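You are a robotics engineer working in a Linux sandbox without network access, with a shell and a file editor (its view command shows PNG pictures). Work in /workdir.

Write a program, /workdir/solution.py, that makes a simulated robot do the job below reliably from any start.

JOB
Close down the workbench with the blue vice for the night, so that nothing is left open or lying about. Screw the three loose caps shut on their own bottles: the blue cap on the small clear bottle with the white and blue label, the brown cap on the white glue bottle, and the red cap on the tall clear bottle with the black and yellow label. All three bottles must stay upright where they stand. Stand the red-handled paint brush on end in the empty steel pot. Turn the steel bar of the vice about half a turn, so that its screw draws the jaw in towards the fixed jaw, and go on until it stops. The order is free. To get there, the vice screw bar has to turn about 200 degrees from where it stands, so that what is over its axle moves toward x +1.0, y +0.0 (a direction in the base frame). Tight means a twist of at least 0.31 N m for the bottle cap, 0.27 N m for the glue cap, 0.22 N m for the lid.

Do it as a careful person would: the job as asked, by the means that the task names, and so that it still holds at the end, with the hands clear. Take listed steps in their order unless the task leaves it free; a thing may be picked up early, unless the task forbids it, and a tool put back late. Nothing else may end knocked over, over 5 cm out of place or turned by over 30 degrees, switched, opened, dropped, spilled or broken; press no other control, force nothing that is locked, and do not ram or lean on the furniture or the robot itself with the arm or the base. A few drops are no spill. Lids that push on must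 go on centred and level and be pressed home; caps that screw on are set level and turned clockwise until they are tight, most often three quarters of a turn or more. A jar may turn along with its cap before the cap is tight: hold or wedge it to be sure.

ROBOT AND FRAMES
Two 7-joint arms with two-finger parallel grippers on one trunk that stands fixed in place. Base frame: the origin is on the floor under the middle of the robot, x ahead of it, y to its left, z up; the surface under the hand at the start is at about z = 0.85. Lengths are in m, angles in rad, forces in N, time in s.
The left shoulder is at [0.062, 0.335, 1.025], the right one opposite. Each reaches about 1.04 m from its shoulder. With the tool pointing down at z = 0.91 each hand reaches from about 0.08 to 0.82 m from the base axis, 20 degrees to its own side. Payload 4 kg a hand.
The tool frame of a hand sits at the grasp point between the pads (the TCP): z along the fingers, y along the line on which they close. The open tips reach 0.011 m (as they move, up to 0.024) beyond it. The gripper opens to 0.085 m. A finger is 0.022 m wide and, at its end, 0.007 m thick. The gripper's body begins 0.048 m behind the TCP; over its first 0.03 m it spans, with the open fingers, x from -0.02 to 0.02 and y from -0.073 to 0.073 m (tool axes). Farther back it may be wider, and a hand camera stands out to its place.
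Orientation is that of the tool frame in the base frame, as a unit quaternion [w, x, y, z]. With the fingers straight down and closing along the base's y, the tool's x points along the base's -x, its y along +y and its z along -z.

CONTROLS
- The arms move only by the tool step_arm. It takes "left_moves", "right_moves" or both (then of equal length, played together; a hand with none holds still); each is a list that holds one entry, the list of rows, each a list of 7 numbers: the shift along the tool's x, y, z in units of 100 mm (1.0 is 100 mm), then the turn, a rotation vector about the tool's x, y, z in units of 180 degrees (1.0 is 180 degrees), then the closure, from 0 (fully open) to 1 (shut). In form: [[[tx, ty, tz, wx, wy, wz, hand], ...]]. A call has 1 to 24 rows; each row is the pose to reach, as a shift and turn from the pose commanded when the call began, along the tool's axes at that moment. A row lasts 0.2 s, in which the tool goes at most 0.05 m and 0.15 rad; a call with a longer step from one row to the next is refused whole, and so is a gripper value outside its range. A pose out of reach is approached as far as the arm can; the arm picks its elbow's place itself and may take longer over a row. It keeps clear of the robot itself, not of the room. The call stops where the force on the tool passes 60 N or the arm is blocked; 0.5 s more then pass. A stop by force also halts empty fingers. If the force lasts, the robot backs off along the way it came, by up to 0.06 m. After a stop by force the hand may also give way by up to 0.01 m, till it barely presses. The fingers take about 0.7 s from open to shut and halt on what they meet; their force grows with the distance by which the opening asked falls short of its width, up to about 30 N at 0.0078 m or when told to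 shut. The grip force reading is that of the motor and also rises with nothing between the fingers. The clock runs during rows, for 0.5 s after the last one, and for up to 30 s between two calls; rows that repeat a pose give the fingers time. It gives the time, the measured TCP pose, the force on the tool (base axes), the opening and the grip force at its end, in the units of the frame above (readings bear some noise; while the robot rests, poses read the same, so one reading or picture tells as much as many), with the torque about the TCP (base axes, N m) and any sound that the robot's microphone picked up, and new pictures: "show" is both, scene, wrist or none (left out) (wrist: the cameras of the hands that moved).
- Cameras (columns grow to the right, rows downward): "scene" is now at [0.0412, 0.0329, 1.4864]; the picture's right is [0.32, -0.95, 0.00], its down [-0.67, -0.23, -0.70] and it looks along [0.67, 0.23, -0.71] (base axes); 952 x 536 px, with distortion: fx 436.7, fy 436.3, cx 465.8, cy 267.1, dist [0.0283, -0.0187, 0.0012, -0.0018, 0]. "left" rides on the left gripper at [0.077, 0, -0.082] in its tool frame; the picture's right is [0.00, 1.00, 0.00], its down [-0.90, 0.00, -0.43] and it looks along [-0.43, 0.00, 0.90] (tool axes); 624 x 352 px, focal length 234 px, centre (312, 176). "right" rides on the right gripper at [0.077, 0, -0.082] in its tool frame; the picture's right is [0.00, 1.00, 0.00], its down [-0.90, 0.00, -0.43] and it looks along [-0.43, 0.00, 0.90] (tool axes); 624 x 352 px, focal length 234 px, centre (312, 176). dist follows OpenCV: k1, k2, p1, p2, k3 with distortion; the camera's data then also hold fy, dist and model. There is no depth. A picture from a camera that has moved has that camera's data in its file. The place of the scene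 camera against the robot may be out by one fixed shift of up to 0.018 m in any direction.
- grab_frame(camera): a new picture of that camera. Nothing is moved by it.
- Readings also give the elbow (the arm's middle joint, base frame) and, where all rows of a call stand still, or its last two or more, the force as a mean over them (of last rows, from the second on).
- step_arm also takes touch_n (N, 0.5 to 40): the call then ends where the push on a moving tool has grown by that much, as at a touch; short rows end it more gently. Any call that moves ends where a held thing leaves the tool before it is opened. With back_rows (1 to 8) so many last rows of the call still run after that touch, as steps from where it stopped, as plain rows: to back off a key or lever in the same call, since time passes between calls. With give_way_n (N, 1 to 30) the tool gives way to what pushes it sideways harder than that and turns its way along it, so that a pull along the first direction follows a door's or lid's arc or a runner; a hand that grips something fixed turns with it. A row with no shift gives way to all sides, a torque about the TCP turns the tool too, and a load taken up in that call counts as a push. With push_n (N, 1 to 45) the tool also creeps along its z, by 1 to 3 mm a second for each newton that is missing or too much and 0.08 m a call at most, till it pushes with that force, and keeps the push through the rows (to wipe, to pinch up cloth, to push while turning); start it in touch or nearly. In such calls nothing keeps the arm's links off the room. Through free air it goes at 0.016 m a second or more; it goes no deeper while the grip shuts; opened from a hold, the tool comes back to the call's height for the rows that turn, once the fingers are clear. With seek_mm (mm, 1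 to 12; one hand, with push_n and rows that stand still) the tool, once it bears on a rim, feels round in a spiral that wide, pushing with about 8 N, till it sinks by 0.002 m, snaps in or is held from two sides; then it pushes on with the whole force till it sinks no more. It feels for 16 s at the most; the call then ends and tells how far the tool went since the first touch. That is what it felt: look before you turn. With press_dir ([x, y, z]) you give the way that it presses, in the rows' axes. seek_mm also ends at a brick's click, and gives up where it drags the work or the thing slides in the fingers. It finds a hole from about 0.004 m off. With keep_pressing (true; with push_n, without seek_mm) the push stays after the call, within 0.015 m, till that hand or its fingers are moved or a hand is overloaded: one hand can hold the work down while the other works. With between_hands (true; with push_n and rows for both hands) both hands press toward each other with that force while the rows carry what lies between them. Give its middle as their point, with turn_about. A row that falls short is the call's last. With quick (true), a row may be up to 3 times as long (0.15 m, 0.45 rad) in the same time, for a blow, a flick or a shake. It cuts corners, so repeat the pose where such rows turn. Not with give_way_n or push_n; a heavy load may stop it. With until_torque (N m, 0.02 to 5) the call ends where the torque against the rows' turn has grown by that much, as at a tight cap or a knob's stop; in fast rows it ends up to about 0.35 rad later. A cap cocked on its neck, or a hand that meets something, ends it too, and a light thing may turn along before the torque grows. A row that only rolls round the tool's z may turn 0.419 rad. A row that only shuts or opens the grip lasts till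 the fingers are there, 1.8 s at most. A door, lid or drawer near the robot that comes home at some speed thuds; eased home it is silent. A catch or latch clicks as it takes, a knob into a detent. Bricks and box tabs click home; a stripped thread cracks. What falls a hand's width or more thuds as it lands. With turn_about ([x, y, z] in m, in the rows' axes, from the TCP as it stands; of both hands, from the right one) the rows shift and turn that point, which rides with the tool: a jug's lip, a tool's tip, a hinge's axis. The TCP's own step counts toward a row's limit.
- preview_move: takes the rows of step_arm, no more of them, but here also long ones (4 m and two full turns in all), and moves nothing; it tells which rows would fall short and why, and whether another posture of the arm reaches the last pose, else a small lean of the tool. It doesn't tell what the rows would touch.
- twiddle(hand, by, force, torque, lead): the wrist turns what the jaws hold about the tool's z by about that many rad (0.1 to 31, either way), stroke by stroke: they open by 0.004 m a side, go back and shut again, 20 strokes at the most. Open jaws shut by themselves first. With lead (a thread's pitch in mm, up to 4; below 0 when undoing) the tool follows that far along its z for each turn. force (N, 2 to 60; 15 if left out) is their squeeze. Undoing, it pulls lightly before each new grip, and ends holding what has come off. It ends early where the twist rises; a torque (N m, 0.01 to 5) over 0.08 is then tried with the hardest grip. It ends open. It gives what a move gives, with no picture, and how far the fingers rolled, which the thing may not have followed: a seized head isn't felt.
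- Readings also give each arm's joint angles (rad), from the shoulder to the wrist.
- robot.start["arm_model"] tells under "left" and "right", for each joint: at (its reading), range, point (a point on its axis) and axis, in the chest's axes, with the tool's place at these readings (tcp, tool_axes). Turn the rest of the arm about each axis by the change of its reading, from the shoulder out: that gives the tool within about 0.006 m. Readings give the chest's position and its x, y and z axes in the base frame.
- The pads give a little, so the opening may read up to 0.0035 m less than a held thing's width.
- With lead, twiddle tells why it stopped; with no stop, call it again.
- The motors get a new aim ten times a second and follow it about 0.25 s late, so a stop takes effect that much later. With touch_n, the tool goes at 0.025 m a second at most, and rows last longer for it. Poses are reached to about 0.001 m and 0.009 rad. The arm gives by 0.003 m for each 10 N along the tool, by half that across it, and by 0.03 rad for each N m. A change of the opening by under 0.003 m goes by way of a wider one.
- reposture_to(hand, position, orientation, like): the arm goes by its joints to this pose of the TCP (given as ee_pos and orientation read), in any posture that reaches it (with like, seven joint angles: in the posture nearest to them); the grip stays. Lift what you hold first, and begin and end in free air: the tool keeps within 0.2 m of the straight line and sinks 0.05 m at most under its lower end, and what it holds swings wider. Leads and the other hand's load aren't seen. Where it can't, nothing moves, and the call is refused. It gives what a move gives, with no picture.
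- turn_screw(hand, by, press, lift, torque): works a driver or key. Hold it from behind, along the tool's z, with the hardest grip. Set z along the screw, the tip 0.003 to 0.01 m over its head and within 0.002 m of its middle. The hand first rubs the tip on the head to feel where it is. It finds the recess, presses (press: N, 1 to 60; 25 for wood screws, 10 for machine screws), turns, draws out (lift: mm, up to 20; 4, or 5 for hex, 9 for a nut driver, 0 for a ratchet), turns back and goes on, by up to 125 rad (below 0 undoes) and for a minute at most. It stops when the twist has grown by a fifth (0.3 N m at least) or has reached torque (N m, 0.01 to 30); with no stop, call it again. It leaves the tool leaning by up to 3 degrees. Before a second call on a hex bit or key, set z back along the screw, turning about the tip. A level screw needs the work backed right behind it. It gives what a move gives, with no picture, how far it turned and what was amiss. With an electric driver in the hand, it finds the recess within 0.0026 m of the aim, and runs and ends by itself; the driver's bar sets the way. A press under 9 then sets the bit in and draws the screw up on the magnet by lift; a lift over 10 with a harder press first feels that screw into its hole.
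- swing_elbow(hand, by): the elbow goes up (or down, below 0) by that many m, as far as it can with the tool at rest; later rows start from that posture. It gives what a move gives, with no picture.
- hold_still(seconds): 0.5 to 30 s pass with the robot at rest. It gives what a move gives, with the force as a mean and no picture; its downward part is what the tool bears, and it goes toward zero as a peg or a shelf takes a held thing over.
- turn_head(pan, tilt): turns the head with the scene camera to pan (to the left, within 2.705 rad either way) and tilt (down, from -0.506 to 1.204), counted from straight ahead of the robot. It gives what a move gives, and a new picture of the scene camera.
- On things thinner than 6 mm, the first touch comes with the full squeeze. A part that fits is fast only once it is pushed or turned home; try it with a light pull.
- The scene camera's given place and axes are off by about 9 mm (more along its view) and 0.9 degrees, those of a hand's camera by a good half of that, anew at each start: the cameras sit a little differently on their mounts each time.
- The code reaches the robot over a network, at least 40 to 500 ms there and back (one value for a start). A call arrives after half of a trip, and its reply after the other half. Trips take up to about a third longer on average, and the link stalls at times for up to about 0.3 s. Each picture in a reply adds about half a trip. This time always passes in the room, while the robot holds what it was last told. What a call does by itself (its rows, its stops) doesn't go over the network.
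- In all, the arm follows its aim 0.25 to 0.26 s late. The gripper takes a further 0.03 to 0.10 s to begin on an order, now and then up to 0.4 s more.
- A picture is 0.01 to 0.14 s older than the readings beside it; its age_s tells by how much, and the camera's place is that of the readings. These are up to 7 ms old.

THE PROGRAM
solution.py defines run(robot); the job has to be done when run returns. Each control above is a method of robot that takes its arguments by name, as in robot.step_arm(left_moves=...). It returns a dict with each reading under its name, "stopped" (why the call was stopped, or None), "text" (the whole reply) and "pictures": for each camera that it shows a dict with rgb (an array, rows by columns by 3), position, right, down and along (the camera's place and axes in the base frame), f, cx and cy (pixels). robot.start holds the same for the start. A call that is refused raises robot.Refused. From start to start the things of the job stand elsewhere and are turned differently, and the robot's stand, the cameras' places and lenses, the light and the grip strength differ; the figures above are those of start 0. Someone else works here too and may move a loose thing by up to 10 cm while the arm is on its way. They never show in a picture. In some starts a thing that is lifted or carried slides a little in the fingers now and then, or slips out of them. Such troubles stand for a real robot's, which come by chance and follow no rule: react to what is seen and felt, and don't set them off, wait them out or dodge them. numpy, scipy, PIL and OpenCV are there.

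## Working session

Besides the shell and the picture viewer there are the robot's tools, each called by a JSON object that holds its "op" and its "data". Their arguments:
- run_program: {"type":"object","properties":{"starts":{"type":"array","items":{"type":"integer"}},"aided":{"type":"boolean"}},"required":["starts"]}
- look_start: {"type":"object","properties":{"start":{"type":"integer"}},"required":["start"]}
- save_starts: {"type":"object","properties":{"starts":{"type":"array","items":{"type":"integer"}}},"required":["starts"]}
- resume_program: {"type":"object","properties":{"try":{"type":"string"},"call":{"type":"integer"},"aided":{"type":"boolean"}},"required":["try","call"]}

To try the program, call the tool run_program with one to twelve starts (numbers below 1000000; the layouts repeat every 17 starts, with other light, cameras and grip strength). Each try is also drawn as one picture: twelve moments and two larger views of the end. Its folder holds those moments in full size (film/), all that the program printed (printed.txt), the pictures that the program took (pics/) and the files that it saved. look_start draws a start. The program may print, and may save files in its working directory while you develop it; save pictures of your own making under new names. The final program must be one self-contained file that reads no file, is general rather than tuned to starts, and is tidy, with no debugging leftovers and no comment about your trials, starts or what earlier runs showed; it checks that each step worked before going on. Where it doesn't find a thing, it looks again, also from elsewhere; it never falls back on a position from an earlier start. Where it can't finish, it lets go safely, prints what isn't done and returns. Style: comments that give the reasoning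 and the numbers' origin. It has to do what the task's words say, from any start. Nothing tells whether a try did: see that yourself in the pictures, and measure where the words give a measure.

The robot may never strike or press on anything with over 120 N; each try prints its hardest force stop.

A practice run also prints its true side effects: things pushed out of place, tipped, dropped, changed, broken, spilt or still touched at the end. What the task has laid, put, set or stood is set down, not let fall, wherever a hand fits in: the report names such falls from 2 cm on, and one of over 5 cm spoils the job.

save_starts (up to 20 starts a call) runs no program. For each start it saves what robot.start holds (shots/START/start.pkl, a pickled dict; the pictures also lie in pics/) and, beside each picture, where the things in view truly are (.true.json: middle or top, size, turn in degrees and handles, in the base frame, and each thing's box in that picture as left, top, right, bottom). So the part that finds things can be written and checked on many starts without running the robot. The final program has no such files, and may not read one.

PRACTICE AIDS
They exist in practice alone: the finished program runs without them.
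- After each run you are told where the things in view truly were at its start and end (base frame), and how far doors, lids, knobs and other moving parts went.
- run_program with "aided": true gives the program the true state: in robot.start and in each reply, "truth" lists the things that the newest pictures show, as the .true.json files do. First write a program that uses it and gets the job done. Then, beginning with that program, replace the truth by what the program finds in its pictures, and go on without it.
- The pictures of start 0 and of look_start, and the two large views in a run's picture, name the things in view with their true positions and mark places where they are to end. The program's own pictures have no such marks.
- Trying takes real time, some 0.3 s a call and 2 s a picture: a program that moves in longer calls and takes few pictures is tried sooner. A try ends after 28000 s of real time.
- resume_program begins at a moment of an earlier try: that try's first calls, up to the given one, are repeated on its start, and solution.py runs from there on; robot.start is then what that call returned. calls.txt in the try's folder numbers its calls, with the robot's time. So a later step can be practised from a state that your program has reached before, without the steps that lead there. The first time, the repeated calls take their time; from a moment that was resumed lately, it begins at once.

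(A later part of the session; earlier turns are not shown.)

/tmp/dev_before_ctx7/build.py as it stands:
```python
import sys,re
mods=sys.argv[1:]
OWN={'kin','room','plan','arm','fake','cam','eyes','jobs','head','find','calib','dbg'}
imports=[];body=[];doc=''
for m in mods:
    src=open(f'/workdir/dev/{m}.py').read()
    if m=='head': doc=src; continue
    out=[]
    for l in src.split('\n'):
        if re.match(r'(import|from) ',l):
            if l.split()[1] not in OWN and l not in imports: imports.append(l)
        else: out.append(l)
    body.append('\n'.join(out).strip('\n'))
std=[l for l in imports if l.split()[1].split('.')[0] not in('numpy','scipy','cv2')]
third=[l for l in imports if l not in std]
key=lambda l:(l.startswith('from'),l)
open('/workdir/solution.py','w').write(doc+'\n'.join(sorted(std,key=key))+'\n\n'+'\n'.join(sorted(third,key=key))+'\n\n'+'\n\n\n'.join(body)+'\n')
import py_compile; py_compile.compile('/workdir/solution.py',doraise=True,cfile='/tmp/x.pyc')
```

```bash
cd /workdir/dev; cat eyes.py
```

```text
from contextlib import suppress
from functools import partial
from find import *

# ------------------------------------------------------------------ looking

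MOVE_RANGE = 0.12  # someone may move a thing by 0.1 m

# Views round the bench: the arm, where it looks (u, v), its heading against the bench, and its lean.
# They overlap, and differ enough in direction to tell a camera's shift from its turn.
TOUR = [("right", 0.20, 0.08, 0.0, 25), ("right", 0.64, 0.24, 0.3, 45), ("right", 0.28, 0.50, 1.2, 45),
        ("left", 0.20, 0.40, 0.0, 25), ("left", 0.64, 0.36, -0.2, 45), ("left", 0.33, 0.08, -1.0, 45)]


class Hopeless(Trouble):
    """A thing cannot be found or reached from anywhere, so another attempt would be in vain for now."""


class Eyes:
    """Keeps the room up to date from the three cameras."""

    def __init__(self, body):
        self.body, self.room = body, body.room
        pictures = body.robot.start["pictures"]
        self.cameras = {arm.side: Camera(pictures[arm.side], arm) for arm in body.arms}
        self.cameras["scene"] = Camera(pictures["scene"])
        self.lost = set()  # things that are not where the room has them; those places are still kept clear

    def views(self, reply, held=None):
        balls = np.vstack([arm.balls if arm.holds != held else arm_balls(arm.chain, arm.q, hand_balls(arm.width))
                           for arm in self.body.arms])
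        return [View(self.cameras[name], picture, balls) for name, picture in reply["pictures"].items()]

    def look(self, *cameras, held=None):
        """New views, from all cameras if none is named; held is a thing in the hand that is to be seen."""
        return [view for name in cameras or self.cameras for view in self.views(self.body.robot.grab_frame(camera=name), held)]

    def look_at(self, arm, target, distance, name=None, heading=None, lean=45):
        """Moves a free hand to where it sees the named thing at target; gives its view, or none if it cannot get there."""
        options = view_options(arm, self.room, target, distance, name)
        if len(options):
            worth = merit(options, arm) - np.abs(options.lean - np.radians(lean)) - np.abs(options.distance / distance - 1)
            worth -= np.abs(wrap(options.yaw - heading)) if heading is not None else 0
            with suppress(Trouble):
                arm.travel(options.q[worth.argmax()])
                return self.look(arm.side, held=name)
        return []

    def tour(self):
        """Views from all round the bench, taken from above everything on it."""
        origin, axes = self.room.frame("vice")
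        views, self.room.unknown = [], True
        for arm in self.body.arms[::-1]:
            if arm.holds:
                continue
            with suppress(Trouble):
                if not arm.other.holds:
                    arm.other.park()
            for side, u, v, heading, lean in TOUR:
                if side == arm.side:
                    views += self.look_at(arm, origin + axes @ (u, v, 0), 0.53, None, self.room.at["vice"][2] + heading, lean)
            with suppress(Trouble):
                arm.park()
        self.room.unknown = False
        return views + self.look()

    def find_vice(self, views):
        """The vice gives the bench's place. The cameras do not agree yet, so each view is searched by itself.

        The job has the top of the bar move ahead, which leaves less than half a turn for the vice's heading.
        """
        tries = spread((0.7, 0.02), (0.9, 0.02), (1.4, 0.17)) + (0.45, 0, 0)
        origin, axes = standing(tries)
        blue = origin[:, None] + np.array([(0, 0.04, 0.08), (0, 0.13, 0.08), (0.06, 0.14, 0.013), (-0.06, 0.14, 0.013)]) @ np.swapaxes(axes, 1, 2)
        place, score = max((search(Match(LOOKS["vice"], [view]), tries[np.argsort(-view.tint("blue", blue).sum(-1))[:2000]], 0.02)
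                            for view in views), key=lambda found: found[1])
        if score > LOOKS["vice"].sure:
            self.room.at["vice"] = place

    def survey(self):
        """Finds the bench, learns how the cameras sit, and finds the things."""
        self.find_vice(self.views(self.body.reply))
        views = [view for view in self.views(self.body.reply) if view.camera.arm]
        for pan in (0.0, -0.8, 0.8):
            if "vice" not in self.room.at:
                for arm in self.body.arms:
                    arm.park()
                self.find_vice(self.views(self.body.call("turn_head", pan=pan, tilt=0.85)) + self.look("left", "right"))
        if "vice" not in self.room.at:
            raise Hopeless("the vice is nowhere to be seen")
        # The head stays like this from now on, so that one correction covers all of its camera's errors.
        origin, axes = self.room.frame("vice")
        x, y, z = origin + axes @ (0.2, 0.28, 0) - HEAD[:3]
        self.body.call("turn_head", pan=float(np.arctan2(y, x)), tilt=float(np.arctan2(-z, np.hypot(x, y))))
        views += self.tour()
        for camera in self.cameras.values():
            camera.measure_wood([view for view in views if view.camera is camera], self.room)
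        calibrate(views, self.room)
        tries = self.room.at["vice"] + spread((0.04, 0.01), (0.04, 0.01), (0.12, 0.06))
        self.room.at["vice"] = search(Match(LOOKS["vice"], views), tries, 0.01)[0]
        for name in list(LOOKS)[1:]:
            self.hunt(name, views)

    def match(self, name, views):
        return Match((SHUT_LOOKS if name in self.room.turned else LOOKS)[name], views, occluders(self.room, name))

    def fit(self, name, views, points, step, yaws):
        """The best place for a thing near some points, and its score. Long things are tried at these headings."""
        match, found = self.match(name, views), []
        if name not in ("brush", "vice"):
            found.append(search(match, points, step))
        if name in ("brush", "vice", *CAPS):
            # Only where their colour shows most, to save time.
            colour, low = COLOURS[int(match.look.rows[0, 13])], standing(points)[0] + 0.01 * Z
            points = points[np.argsort(-sum(view.tint(colour, low) for view in views))[:500]]
            tries = np.array([(*point, yaw) for point, yaw in product(points, yaws)])
            found.append(search(match, tries, step, partial(rolling, CAPS[name]) if name in CAPS else standing))
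        # From one side a cap may look the same standing and lying: what is believed of it has a start.
        start = 0.08 * (name not in self.lost and name in self.room.at)
        return max(found, key=lambda fit: fit[1] + (len(fit[0]) == 2) * (0.03 + start * (2 * self.room.stands(name) - 1)))

    def confirm(self, name, views, span=0.012, slack=0.0):
        """Looks for a thing close to its place, which is brought up to date if it is off by more than slack."""
        known = self.room.at[name]
        yaws = np.arange(12) * np.pi / 12 if name in CAPS else known[2:].sum() + spread((0.2, 0.1))[:, 0]
        place, score = self.fit(name, views, known[:2] + spread((span, 0.004), (span, 0.004)), 0.004, yaws)
        if score > LOOKS[name].sure and np.linalg.norm(place[:2] - known[:2]) >= slack:
            self.enter(name, place)
        return score > LOOKS[name].sure

    def hunt(self, name, views, within=np.inf, strict=1.0):
        """Looks for a thing all over the bench, or within a distance of its last place."""
        points = bench_grid(self.room, 0.006).reshape(-1, 3)
        if within < np.inf:
            points = points[np.linalg.norm(points[:, :2] - self.room.at[name][:2], axis=1) < within]
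        if name in CAPS:  # farther along no hand reaches down to one, and rolls of tape look like it
            points = points[self.room.local(points)[0] < 0.66]
        # Not inside another thing: the brown dot on the tin's lid, for one, would pass for a cap.
        low = np.column_stack([points + 0.008 * Z, np.full(len(points), 0.004)])[:, None]
        points = points[self.room.gap(low, ignore=(name, "bench", "clutter", *self.lost)) > 0]
        place, score = self.fit(name, views, points[:, :2], 0.006, np.arange(40) * np.pi / 20)
        if score > strict * LOOKS[name].sure:
            self.enter(name, place)
        return score > strict * LOOKS[name].sure

    def enter(self, name, place, lie=None):
        """Notes a thing's place. A cap's two ends have the same outline, so what was believed of them stands."""
        if name in CAPS and lie is None:
            lie = about(Z, place[2]) @ ON_SIDE if len(place) > 2 else UPRIGHT
            lie = lie @ END_OVER_END if lie[:, 2] @ self.room.lie[name][:, 2] < -0.01 else lie
        if name in CAPS:
            place, self.room.lie[name] = place[:2], lie
        self.room.at[name] = place
        self.lost.discard(name)

    def absent(self, name, views):
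        """Whether a thing's place is in sight, and empty. A hidden place proves nothing."""
        origin, axes = self.room.cap_frame(name) if name in CAPS else standing(self.room.at[name][None])
        contrast, seen = self.match(name, views).tally(np.atleast_2d(origin), axes, 0.004)
        return seen[0] > 0.7 and contrast[0] / seen[0] < 0.7 * LOOKS[name].sure

    def follow(self, name, views, slack=0.005):
        """Looks for a thing where it was, then round about; from afar a fit is good to about 5 mm.

        While its old place may still hold it, only a very good likeness elsewhere counts.
        """
        return (self.confirm(name, views, slack=slack)
                or self.hunt(name, views, MOVE_RANGE, 1.0 if self.absent(name, views) else 1.6))

    def glance(self):
        """Checks that the loose things are still where they were, and follows those that are not."""
        views = self.look()
        for name in set(self.room.at) - {"vice"} - self.lost - ({"pot"} if self.room.brush_in_pot else set()):
            if self.absent(name, views) and not self.follow(name, views):
                self.lost.add(name)

    def knows(self, name):
        return name in self.room.at and name not in self.lost

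    def require(self, name):
        if not (self.knows(name) or self.hunt(name, self.look()) or self.hunt(name, self.tour())):
            raise Hopeless(f"the {name} is nowhere to be seen")

    def tell_ends(self, name, view):
        """Sees whether the end of a cap that faces a camera close by is its open one.

        A closed end is evenly lit. An open one is a rim, 2 mm wide and nearly all round, about a shade half as bright.
        """
        cap, (rim, axes) = CAPS[name], self.room.cap_frame(name)
        facing = unit(view.place()[0] - rim) @ axes[:, 2]
        rings = (cap.radius - np.arange(0.0005, 0.008, 0.0005))[:, None, None] * circle(24)
        points = rim + (rings + cap.height * (facing > 0) * Z) @ axes.T
        light = sample(np.log(view.rgb.max(-1) + np.float32(8)), view.project(points))
        hollow = np.percentile(light[1:5].max(0) - np.median(light[8:], 0), 25)
        if abs(facing) > 0.5 and (hollow > 0.2) == (facing > 0):
            self.room.lie[name] = axes @ END_OVER_END

    def pinpoint(self, arm, name):
        """Finds a thing that a hand is about to reach, with the other cameras' help if its own is not enough."""
        views = self.look(arm.side)
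        if self.confirm(name, views):
            if name in CAPS:
                self.tell_ends(name, views[0])
            return True
        views += self.look("scene", arm.other.side)
        if self.follow(name, views):
            return True
        if arm.other.is_at(arm.other.home):
            views += self.look_at(arm.other, np.append(self.room.at[name][:2], BENCH_Z + 0.05), 0.4, name)
            arm.other.park()
            if self.follow(name, views, slack=0.0):
                return True
        if self.absent(name, views):
            self.lost.add(name)
        return self.knows(name)

    def in_hand(self, arm, views, origin, axes, tries, step, convincing=0.0):
        """Where a held thing is, given where it is believed to be, in tool axes; None if it is not seen.

        It may have slid along the pads (x, z), swung between them, and turned about its own z axis.
        The grip is known better than one picture can tell, so the belief stands unless it fits clearly worse
        than some other place, and that one scores at least convincing.
        """
        pivot = (tip_reach(arm.width) - PAD_INSET) * Z

        def in_tool(x):
            swing = about(Y, x[:, 2:3].sum(-1)) @ about(axes[:, 2], x[:, 3:].sum(-1))
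            return pivot + x[:, :2] @ (X, Z) + swing @ (origin - pivot), swing @ axes

        def pose(x):
            origins, frames = in_tool(x)
            return arm.p + origins @ arm.rot.T, arm.rot @ frames

        match = Match(LOOKS[arm.holds], views, occluders(self.room, arm.holds))
        x, score = search(match, tries, step, pose, doubt=4.0)
        if score < convincing or match.score(*pose(0 * x[None]), 0.002)[0] > 0.8 * score:
            x = 0 * x
        return [part[0] for part in in_tool(x[None])] if score > 0.7 * match.look.sure else None

    def held_cap(self, arm):
        """The middle of the held cap's rim in tool axes, or None."""
        pick = arm.source.pose
        rot = attitude(0.0, pick.lean, pick.roll)
        rim = -cap_pose(CAPS[arm.holds], np.zeros(3), rot, pick.lean) @ rot
        # In front of something of its own colour, such as the vice, a cap's outline is only half there.
        views, tries = self.look(arm.side, held=arm.holds), spread((0.008, 0.002), (0.008, 0.002))
        seen = self.in_hand(arm, views, rim, rot.T, tries, 0.002, convincing=0.55)
        return seen and seen[0]

    def held_brush(self, arm):
        """The held brush's frame in tool axes, or None. Its long lever may swing it far between the pads."""
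        tries = spread((0.012, 0.006), (0.012, 0.006), (1.5, 0.1), (0.3, 0.1))
        views, (tip, along) = self.look(held="brush"), bristles(*arm.source.grasp)
        grasp = self.in_hand(arm, views, *arm.source.grasp, tries, 0.006)
        if grasp is None or np.linalg.norm(bristles(*grasp)[0] - tip) > 0.006:
            # From the hand's own camera a swing looks much like a slide, so the other hand looks from the side.
            side = arm.rot[:, 1] * np.sign(arm.rot[:, 1] @ (arm.p - arm.other.chain.shoulder))
            bristle = arm.p + arm.rot @ (tip - 0.03 * along)
            views += self.look_at(arm.other, bristle, 0.42, "brush", np.arctan2(side[1], side[0]), lean=65)
            arm.other.park()
            grasp = self.in_hand(arm, views, *arm.source.grasp, tries, 0.006)
        return grasp

    def capped(self, name):
        """Whether a bottle's cap is on its neck, between resting on the thread and a turn further down."""
        bottle = BOTTLES[name]
        rim = np.append(self.room.at[name], BENCH_Z + bottle.top - CAPS[bottle.cap].sink - 0.002)
        match = Match(LOOKS[bottle.cap], self.look(), occluders(self.room, name))
        origins = rim + spread((0.004, 0.002), (0.004, 0.002), (0.002, 0.002))
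        return match.score(origins, UPRIGHT, 0.002).max() > 0.7 * match.look.sure

    def potted(self):
        """Whether the brush's handle stands out of the pot; it may lean on the rim."""
        def pose(x):
            lean = turn(np.column_stack([x[:, 2:], np.zeros(len(x))]))
            return np.column_stack([x[:, :2], np.zeros(len(x))]) + mouth - POT_HEIGHT * lean[:, :, 2], lean

        mouth = np.append(self.room.at["pot"], BENCH_Z + POT_HEIGHT)
        match = Match(HANDLE_LOOK, self.look(), occluders(self.room, "pot"))
        return search(match, spread(*[(0.021, 0.007)] * 2, *[(0.5, 0.1)] * 2), 0.007, pose)[1] > match.look.sure

    def bar_angle(self, arm):
        """How far the bar is from level, up to half a turn, counted from its end that points along the bench."""
        origin, axes = self.room.frame("vice")
        angle, drawn = (spread((np.pi / 2, 0.02), (0.004, 0.002)) + (np.pi / 2, 0.001)).T
        origins = origin + AXLE_Z * Z + np.outer(drawn, axes[:, 1])
        scores = Match(BAR_LOOK, self.look(arm.side)).score(origins, axes @ about(Y, np.pi / 2 - angle), 0.003)
        if scores.max() < BAR_LOOK.sure:
            raise Trouble("the vice's bar cannot be made out")
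        return angle[scores.argmax()]
```

```bash
cd /workdir/dev; cat find.py; cat build.py; cat dbg.py
```

```text
from cam import *

# ------------------------------------------------------------------ how the things look

# A thing is described by probes on its outlines and on the edges of its colours. A probe asks how much
# more of its colour there is a little inside than a little outside. It is a row of: its point, the way
# inwards, how far in it may go, the normals of the two faces that meet there, colour and weight.
# It counts when exactly one of these faces is turned to the camera. Round things have their x axis
# turned to the camera.


def probes(colour, points, inward, depth, face=Z, other=0 * Z, weight=1.0):
    columns = [np.broadcast_to(part, np.shape(points)) for part in (points, inward, face, other)]
    extras = np.broadcast_to([depth, COLOURS.index(colour), weight], np.shape(points))
    return np.hstack(columns + [extras]).astype(np.float32)


def circle(count, span=np.pi):
    return about(Z, span * (2 * np.arange(count) + 1 - count) / count)[:, :, 0]


def sides(colour, radii, heights, weight=1.0):
    """The left and right outline; from the usual distances the line of sight grazes at about 83 degrees."""
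    out = np.repeat(about(Z, [1.45, -1.45])[:, :, 0], len(heights), 0)
    points = out * np.resize(radii, len(out))[:, None] + np.outer(np.tile(heights, 2), Z)
    return probes(colour, points, -out, 0.5 * np.min(radii), X, weight=weight)


def hem(colour, radius, z, inward, weight=1.0):
    """The near half of a level edge on a round wall; the colour reaches inward (up, or down if negative) from it."""
    out = circle(7, 1.3)
    return probes(colour, radius * out + z * Z, np.sign(inward) * Z, abs(inward) / 2, out, weight=weight)


def band(colour, radius, low, high, weight=1.0):
    return np.vstack([hem(colour, radius, low, high - low, weight), hem(colour, radius, high, low - high, weight)])


def drum(colour, radius, low, high, weight=1.0):
    """A cylinder of one colour all over."""
    out, depth = circle(16), min(radius, high - low) / 2
    rims = [probes(colour, radius * out + z * Z, -out - face, depth, face, out, weight) for z, face in ((high, Z), (low, -Z))]
    return np.vstack(rims + [sides(colour, radius, np.linspace(low, high, 4)[1:-1], weight)])


def disc(colour, radius, z, weight=1.0, count=12):
    out = circle(count)
    return probes(colour, radius * out + z * Z, -out, radius / 2, weight=weight)


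def ring(colour, radius, z, thick, span=np.pi, weight=1.0):
    """A thin hoop, probed from both sides along the way that is across it in the picture."""
    out = circle(int(4.5 * span), span)
    across = out - np.outer(out[:, 0], Z)
    return np.vstack([probes(colour, radius * out + z * Z + 0.4 * thick * way, -way, 0.4 * thick, X, weight=weight)
                      for way in (across, -across)])


def rod(colour, stations, thick):
    """A flat rod along x, its middle 6 mm up, as eight facets; stations are places along it, with its half width."""
    out, face, other = (about(X, (2 * np.arange(8) + half) * np.pi / 8)[:, :, 1] for half in (0, 1, -1))
    rows = []
    for (x0, width0), (x1, width1) in zip(stations, stations[1:]):
        half = np.array([0, width0 + width1, thick]) / 2
        points = half * unit(half * out) + ((x0 + x1) / 2, 0, 0.006)
        inward = unit(np.outer(np.abs(out[:, 1]) * (width1 - width0) / (x1 - x0), X) - out)
        rows.append(probes(colour, points, inward, 0.45 * half[1], face, other))
    return np.vstack(rows)


def block(colour, box, step=0.03):
    """The twelve edges of a box."""
    ends, rows = np.reshape(box, (3, 2)), []
    for k, first, second in product(range(3), (0, 1), (0, 1)):
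        i, j = (k + 1) % 3, (k + 2) % 3
        count = int(np.ptp(ends[k]) / step) + 1
        points = np.outer(ends[k, 0] + np.ptp(ends[k]) * (np.arange(count) + 0.5) / count, np.eye(3)[k])
        points[:, i], points[:, j] = ends[i, first], ends[j, second]
        face, other = (2 * first - 1) * np.eye(3)[i], (2 * second - 1) * np.eye(3)[j]
        rows.append(probes(colour, points, -face - other, 0.012, face, other, min(np.ptp(ends[k]) / count / 0.02, 1)))
    return np.vstack(rows)


def moved(rows, by):
    return rows + np.append(by, np.zeros(12)).astype(np.float32)


class Look:
    """A thing's probes, and the score from which it counts as seen: about half of what it usually gets."""

    def __init__(self, sure, *parts, round=True):
        self.sure, self.rows, self.round = sure, np.vstack(parts), round


HANDLE = [(-0.075, 0.0075), (-0.068, 0.0102), (-0.056, 0.0108), (-0.04, 0.0087), (-0.024, 0.007), (-0.012, 0.01),
          (-0.002, 0.014), (0.012, 0.0168)]
BRISTLES = [(x, 0.018) for x in np.linspace(0.039, 0.076, 4)]
# Where handle and bristles meet the ferrule, on both flat sides. The steel may mirror something dark.
FERRULE = [probes(colour, [(x, y, 0.006 + 0.005 * side) for y in (-0.01, 0, 0.01)], way, 0.006, side * Z, weight=weight)
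           for colour, x, way, weight in (("red", 0.012, -X, 1.0), ("dark", 0.039, X, 0.5)) for side in (1, -1)]
DOG_HOLES = [moved(disc("dark", 0.009, 0.0, count=4), (u, 0.128, 0)) for u in (0.17, 0.29, 0.41, 0.53, 0.65)]
LOOKS = {
    "vice": Look(0.15, block("blue", (-0.085, 0.085, 0.069, 0.197, 0.0, 0.013)),
                 block("blue", (-0.071, 0.071, 0.049, 0.102, 0.1, 0.124)),
                 block("blue", (-0.037, 0.037, 0.017, 0.189, 0.028, 0.076)), *DOG_HOLES, round=False),
    "spray can": Look(0.3, drum("red", 0.0315, 0.146, 0.2), band("green", 0.0315, 0.114, 0.145)),
    "tin": Look(0.2, drum("pale", 0.054, 0.05, 0.118), disc("brown", 0.016, 0.118)),
    # The back of this label is white but for a yellow strip at the top and a black one at the bottom.
    "tall bottle": Look(0.16, hem("yellow", 0.038, 0.14, -0.006), hem("yellow", 0.038, 0.113, 0.027, 0.5),
                        hem("dark", 0.038, 0.0225, 0.01), sides("print", 0.038, np.linspace(0.03, 0.13, 6)),
                        sides("dark", 0.038, (0.04, 0.065, 0.09), 0.5), ring("red", 0.0162, 0.2205, 0.004, weight=0.7)),
    "small bottle": Look(0.2, band("blue", 0.029, 0.08, 0.0895), sides("pale", 0.029, (0.03, 0.045, 0.06, 0.072)),
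                         hem("pale", 0.028, 0.002, 0.02), ring("blue", 0.0137, 0.1305, 0.0025)),
    "glue bottle": Look(0.18, band("brown", 0.026, 0.0255, 0.036), hem("pale", 0.026, 0.078, 0.02),
                        hem("pale", 0.026, 0.0255, -0.02), sides("pale", (0.026, 0.0235, 0.019), (0.083, 0.092, 0.101)),
                        ring("dim", 0.0135, 0.111, 0.0025, 2.0), disc("dim", 0.0102, 0.1285)),
    "pot": Look(0.28, disc("dark", 0.0275, POT_HEIGHT, count=20)),
    "brush": Look(0.25, rod("red", HANDLE, 0.01), rod("dark", BRISTLES, 0.008), *FERRULE,
                  probes("red", [(-0.078, y, 0.006) for y in (-0.004, 0.004)], X, 0.004, Z, -Z),
                  probes("dark", [(0.076, y, 0.006) for y in (-0.012, 0, 0.012)], -X, 0.008, Z, -Z), round=False),
    # A cap's edges are rounded, so it looks a little smaller than it is.
    **{name: Look(0.35, drum(name.split()[0], cap.radius - 0.0005, 0.0, 0.93 * cap.height)) for name, cap in CAPS.items()},
}
# A cap that is on hides the neck and its ring, and is itself the plainest part of the bottle.
SHUT_LOOKS = {name: Look(LOOKS[name].sure, LOOKS[name].rows[LOOKS[name].rows[:, 2] < bottle.ring[0] - 0.005],
                         moved(LOOKS[bottle.cap].rows, (bottle.top - CAPS[bottle.cap].sink - 0.002) * Z))
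              for name, bottle in BOTTLES.items()}
BAR_LOOK = Look(0.3, sides("pale", 0.0042, np.outer((1, -1), np.linspace(0.022, 0.078, 8)).ravel()))
HANDLE_LOOK = Look(0.2, sides("red", 0.0075, np.linspace(0.095, 0.145, 8)))  # of a brush that stands on its bristles


def occluders(room, but):
    """All known things but one, roughly, as balls."""
    balls = []
    for name, place in room.at.items():
        low = 0.0
        for radius, top in OUTLINES.get(name, []) if name != but else []:
            heights = np.linspace(low + 0.3 * radius, top - 0.3 * radius, int((top - low) / radius) + 2)
            balls += [(*place[:2], BENCH_Z + z, radius) for z in heights]
            low = top
    if "vice" in room.at and but not in ("vice", "bar"):
        origin, axes = room.frame("vice")
        shape = [(0, 0.06, 0.06, 0.05), (0, 0.1, 0.07, 0.05), (0, 0.155, 0.04, 0.05)]
        shape += [(u, 0.076, 0.11, 0.027) for u in (-0.055, -0.02, 0.02, 0.055)]
        balls += [(*origin + axes @ ball[:3], ball[3]) for ball in shape]
    return balls


class Match:
    """How well a thing at given poses fits some pictures: 1 if every probe in sight sees full contrast."""

    def __init__(self, look, views, balls=()):
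        self.look, self.views = look, [(view, view.depths(balls)) for view in views]

    def tally(self, origin, axes, reach):
        """For a stack of poses, the contrast and the weight of what is in sight, in whole views."""
        point, inward, face, other, extras = np.split(self.look.rows, 5, axis=1)
        depth, colour, weight = extras.T
        contrast, seen = np.zeros(len(origin)), np.zeros(len(origin))
        for view, depths in self.views:
            eye = view.place()[0] - origin
            frame = np.broadcast_to(axes, (len(origin), 3, 3))
            if self.look.round:
                across = unit(np.cross(frame[:, :, 2], eye))
                frame = np.stack([np.cross(across, frame[:, :, 2]), across, frame[:, :, 2]], -1)
            eye = np.einsum("ki,kij->kj", eye, frame).astype(np.float32)
            distance = np.linalg.norm(eye, axis=-1, keepdims=True)
            # A probe that points along the line of sight is foreshortened: it reaches farther and counts less.
            squat = np.sqrt(np.maximum((inward ** 2).sum(-1) - (eye @ inward.T / distance) ** 2, 0.1))
            count = (eye @ face.T > (point * face).sum(-1)) != (eye @ other.T > (point * other).sum(-1))
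            count = count * weight * np.minimum(squat, 1)
            whole = np.maximum(count.sum(-1), 0.22 * weight.sum())  # end on, a long thing shows next to no outline
            offset = (np.maximum(reach, 1.3 * distance / view.focal[0]) / squat)[..., None]  # never under a pixel
            local = np.stack([point + np.minimum(offset, depth[:, None]) * inward, point - offset * inward])
            pixels = view.project(origin[:, None] + local @ np.swapaxes(frame, -1, -2))
            count = count * (sample(depths, pixels / COARSE, cv2.INTER_NEAREST)
                             > np.linalg.norm(eye[:, None] - point, axis=-1)).all(0)
            pixels[..., 1] += colour * len(view.rgb)
            inside, outside = sample(view.colours, pixels)
            contrast += (count * (inside - outside)).sum(-1) / whole
            seen += count.sum(-1) / whole
        return contrast, seen

    def score(self, origin, axes, reach):
        """A glimpse proves little, so a share of all the views counts against every pose."""
        parts = [self.tally(origin[k:k + 2000], axes if axes.ndim == 2 else axes[k:k + 2000], reach)
                 for k in range(0, len(origin), 2000)]
        contrast, seen = np.hstack(parts)
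        return contrast / (seen + 0.1 + 0.15 * len(self.views))


def climb(score, x, scales, first, last):
    """Improves each row of x by steps that halve from first to last (in metres, times scales)."""
    moves = np.array(list(product((0, -1, 1), repeat=len(scales)))) * scales
    step = first
    while True:
        for _ in range(4):
            tries = x[:, None] + step * moves
            worth = score(tries.reshape(-1, len(scales)), step).reshape(tries.shape[:2])
            x = tries[np.arange(len(x)), worth.argmax(1)]
            if not worth.argmax(1).any():
                break
        step /= 2
        if step < last:
            return x, worth.max(1)


def standing(places):
    """Poses of things on the bench at places (x, y) or (x, y, yaw)."""
    origin = np.column_stack([places[:, :2], np.full(len(places), BENCH_Z)])
    return origin, about(Z, places[:, 2]) if places.shape[1] > 2 else np.eye(3)


def rolling(cap, places):
    """Poses of a cap on its side at places (x, y, the heading of its closed end)."""
    axes = about(Z, places[:, 2]) @ ON_SIDE
    return standing(places)[0] + cap.radius * Z - cap.height / 2 * axes[:, :, 2], axes


def spread(*spans):
    """All combinations of values from -span to span, for each (span, step)."""
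    return np.array(list(product(*(step * np.arange(-int(span / step), int(span / step) + 1) for span, step in spans))))


def search(match, tries, step, pose=standing, doubt=0.0):
    """The best fit that can be reached from tries, which lie step apart; gives it and its score.

    A try is two shifts and any number of turns. doubt is what each metre away from all zeros costs.
    """
    def score(x, reach):
        return match.score(*pose(x), reach) - doubt * np.linalg.norm(x / scales, axis=-1)

    scales = np.append((1.0, 1.0), np.full(tries.shape[1] - 2, 1 / np.linalg.norm(match.look.rows[:, :3], axis=1).mean()))
    worth, starts = score(tries, step), []
    for _ in range(6):
        starts.append(tries[worth.argmax()])
        worth[np.linalg.norm(wrap(tries - starts[-1]) / scales, axis=-1) < 2.5 * step] = -1
    found, worth = climb(score, np.array(starts), scales, step / 2, step / 4)
    found, worth = climb(score, found[[worth.argmax()]], scales, step / 8, 0.0002)
    return found[0], float(match.score(*pose(found), 0.002)[0])
import sys,re
mods=sys.argv[1:]
OWN={'kin','room','plan','arm','fake','cam','eyes','jobs','head','find','calib','dbg','e9'}
imports=[];body=[];doc=''
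for m in mods:
    src=open(f'/workdir/dev/{m}.py').read()
    if m=='head': doc=src; continue
    out=[]
    for l in src.split('\n'):
        if re.match(r'(import|from) ',l):
            if l.split()[1] not in OWN and l not in imports: imports.append(l)
        else: out.append(l)
    body.append('\n'.join(out).strip('\n'))
std=[l for l in imports if l.split()[1].split('.')[0] not in('numpy','scipy','cv2')]
third=[l for l in imports if l not in std]
key=lambda l:(l.startswith('from'),l)
open('/workdir/solution.py','w').write(doc+'\n'.join(sorted(std,key=key))+'\n\n'+'\n'.join(sorted(third,key=key))+'\n\n'+'\n\n\n'.join(body)+'\n')
import py_compile; py_compile.compile('/workdir/solution.py',doraise=True,cfile='/tmp/x.pyc')
import time as _time, pickle as _pickle
np.set_printoptions(precision=4,suppress=True,linewidth=170)
TNAMES={'alcohol bottle':'small bottle','round glue bottle':'glue bottle','sugar soap bottle':'tall bottle','brush pot':'pot','glue cap':'brown cap','bottle cap':'blue cap','lid':'red cap','wood stain tin':'tin','spray can':'spray can','paint brush':'brush','vice screw bar':'vice'}
_log=open('log.txt','w'); _T={}; _N=[0]; _tag=['start']
def _p(*a,**k): print(*a,**k,file=_log,flush=True)
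_print=print
def print(*a,**k):
    _print(*a,**k)
    if 'file' not in k: _print(*a,file=_log,flush=True)
def desc(b):
    if b is None: return 'NONE'
    dg=lambda a:int(round(np.degrees(wrap(a))))
    return f"sc {b.score:.1f} turn {b.turner.side} yaw {dg(b.turn.yaw)} lean {dg(b.turn.lean)} roll {dg(b.turn.roll)} stroke {dg(b.stroke)} gap {b.gap*1000:.0f} | hold yaw {dg(b.hold.yaw)} lean {dg(b.hold.lean)} roll {dg(b.hold.roll)} h {b.hold.height} in {b.hold.inset} gap {b.hold.gap*1000:.0f}"
def _trace(cls,names,tag=False):
    for n in names:
        def mk(f,n):
            def g(self,*a,**k):
                t=_time.time(); words=[x for x in a if isinstance(x,str)]
                if tag: _tag.append(' '.join([n]+words))
                try: r=f(self,*a,**k)
                except Trouble as e:
                    _p(f'  !{n}: {e}'); raise
                finally:
                    if tag: _tag.pop()
                b=self.body; arm=next((x for x in (self,*a) if isinstance(x,Arm)),None)
                _p(f"  {n} {words} t={b.reply['time_s']} real={_time.time()-t:.0f} v{_N[0]-1}",*( (arm.side,arm.p,'w',arm.width) if arm else ()),desc(r) if n=='ready_cap' else len(r) if isinstance(r,list) else r)
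                return r
            return g
        setattr(cls,n,mk(getattr(cls,n),n))
_trace(Work,['lower','fetch_cap','lay_cap','ready_cap','hold_bottle','seat_cap','screw_cap','push_bar','fetch_brush','lay_brush'])
_trace(Eyes,['survey','tour','look_at','glance','pinpoint','held_cap','held_brush','capped','potted','bar_angle','tell_ends'],True)
_note=Body.note
def _n(self,reply):
    r=_note(self,reply)
    if reply.get('stopped'): _p('    stop:',reply['time_s'],reply['stopped'][:110],[(a.force,a.p.round(3)) for a in self.arms if a.holds] if 'left the tool' in reply['stopped'] else '')
    extra=[l for l in reply['text'].split('\n') if not l.startswith(('left_','right_','chest','head','time','right joints','left joints','stopped'))]
    if extra and any(extra): _p('    text:',reply['time_s'],' | '.join(extra)[:260])
    return r
Body.note=_n
_tw=Arm.twist
_last=[None]
def _t(self,c):
    r=_tw(self,c)
    if _last[0]!=self.body.reply['time_s']: _p(f'[{r:.2f}]',end='')
    _last[0]=self.body.reply['time_s']; return r
Arm.twist=_t
_views=Eyes.views
def _place(n,t):
    if n=='vice': return np.array([*t['centre'][:2],np.arctan2(t['axis'][0],-t['axis'][1])])
    return np.array([*t['centre'][:2],np.radians(t['yaw'])]) if n=='brush' else np.array(t['centre'][:2])
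def _v(self,reply,held=None):
    for t in reply.get('truth') or []:
        n=TNAMES.get(t['name'])
        if n is None or (n=='red cap' and t['size'][0]>.05): continue
        if n in _T and n in self.room.at and n!='vice' and np.linalg.norm(_place(n,t)[:2]-_place(n,_T[n])[:2])>.004 and np.linalg.norm(_place(n,t)[:2]-self.room.at[n][:2])>.004:
            _p('   MOVED',n,_place(n,_T[n]),_place(n,t),'t',self.body.reply['time_s'],[a.p for a in self.body.arms])
        _T[n]=t
    rec=dict(tag=_tag[-1],pictures=reply['pictures'],truth=reply.get('truth'),reply={k:v for k,v in self.body.reply.items() if k not in('pictures','truth')},holds=[a.holds for a in self.body.arms],
             at=dict(self.room.at),lie=dict(self.room.lie),cams={k:(c.mount,c.wood) for k,c in self.cameras.items()},styles=[a.source and dict(vars(a.source),pose=vars(a.source.pose)) for a in self.body.arms],loads=[a.load for a in self.body.arms])
    _pickle.dump(rec,open(f'v{_N[0]:03d}.pkl','wb')); _N[0]+=1
    return _views(self,reply,held)
Eyes.views=_v
_search=search; _S=[]
def search(match,*a,**k):
    r=_search(match,*a,**k); _S.append(f'{r[1]:.2f}'); return r
def _fit(n):
    f=getattr(Eyes,n)
    def g(self,name,views,*a,**k):
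        _S.clear(); r=f(self,name,views,*a,**k)
        err=(wrap(self.room.at[name]-_place(name,_T[name]))*1000).round(1) if name in _T and name in self.room.at else ''
        if n=='hunt' or _tag[-1]!='glance' or not r or (len(err) and np.abs(err[:2]).max()>2.5): _p(f'      {n} {name} {len(views)}v s={"/".join(_S)} {r} err {err}',*(['lie',self.room.lie[name][:,2],'true tilt',_T.get(name,{}).get('tilt')] if name in CAPS and (self.room.lie[name][2,2]<.5 or _T.get(name,{}).get('tilt',0)>20) else []))
        return r
    setattr(Eyes,n,g)
_fit('confirm'); _fit('hunt')
_cal=calibrate
def calibrate(views,room):
    r=_cal(views,room); _p('  calibrate',[(c.mount*1000).round(1) for c in dict.fromkeys(v.camera for v in views)]); return r
def _tb(n):
    f=getattr(Work,n)
    def g(self,*a):
        try: return f(self,*a)
        except (ValueError,LookupError):
            import traceback; _p('TRACE',traceback.format_exc()); raise
    setattr(Work,n,g)
for _x in ('close_bottle','stand_brush','close_vice','empty_hands'): _tb(_x)
_te=Eyes.tell_ends
def _e(self,name,view):
    a=self.room.lie[name][:,2].copy(); _te(self,name,view); return (a.round(1),self.room.lie[name][:,2].round(1),_T.get(name,{}).get('tilt'))
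Eyes.tell_ends=_e
_ih=Eyes.in_hand
def _i(self,arm,cams,origin,axes,*a,**k):
    _S.clear(); r=_ih(self,arm,cams,origin,axes,*a,**k); t=_T.get(arm.holds); out=''
    if r and t:
        c=(np.array(t['centre'])-arm.p)@arm.rot
        if arm.holds=='brush': d=unit(c-(np.array(t['handles'][0])-arm.p)@arm.rot); out=((r[0]+r[1]@(BRUSH_HALF,0,.006)-(c+BRUSH_HALF*d))@r[1]*1000).round(1)
        else: out=((r[0]+r[1][:,2]*CAPS[arm.holds].height/2-c)*1000).round(1),t['tilt']
    _p('      in_hand',len(cams),_S,r and ((r[0]-origin)*1000).round(1),'err',out); return r
Eyes.in_hand=_i
_ms=Match.score
def _m(self,*a):
    r=_ms(self,*a)
    if _tag[-1].startswith(('capped','bar_angle')): _p(f'      score {r.max():.2f}')
    return r
Match.score=_m
_po=Eyes.potted
def _pt(self):
    _S.clear(); r=_po(self); _p('      potted',_S); return r
Eyes.potted=_pt
```

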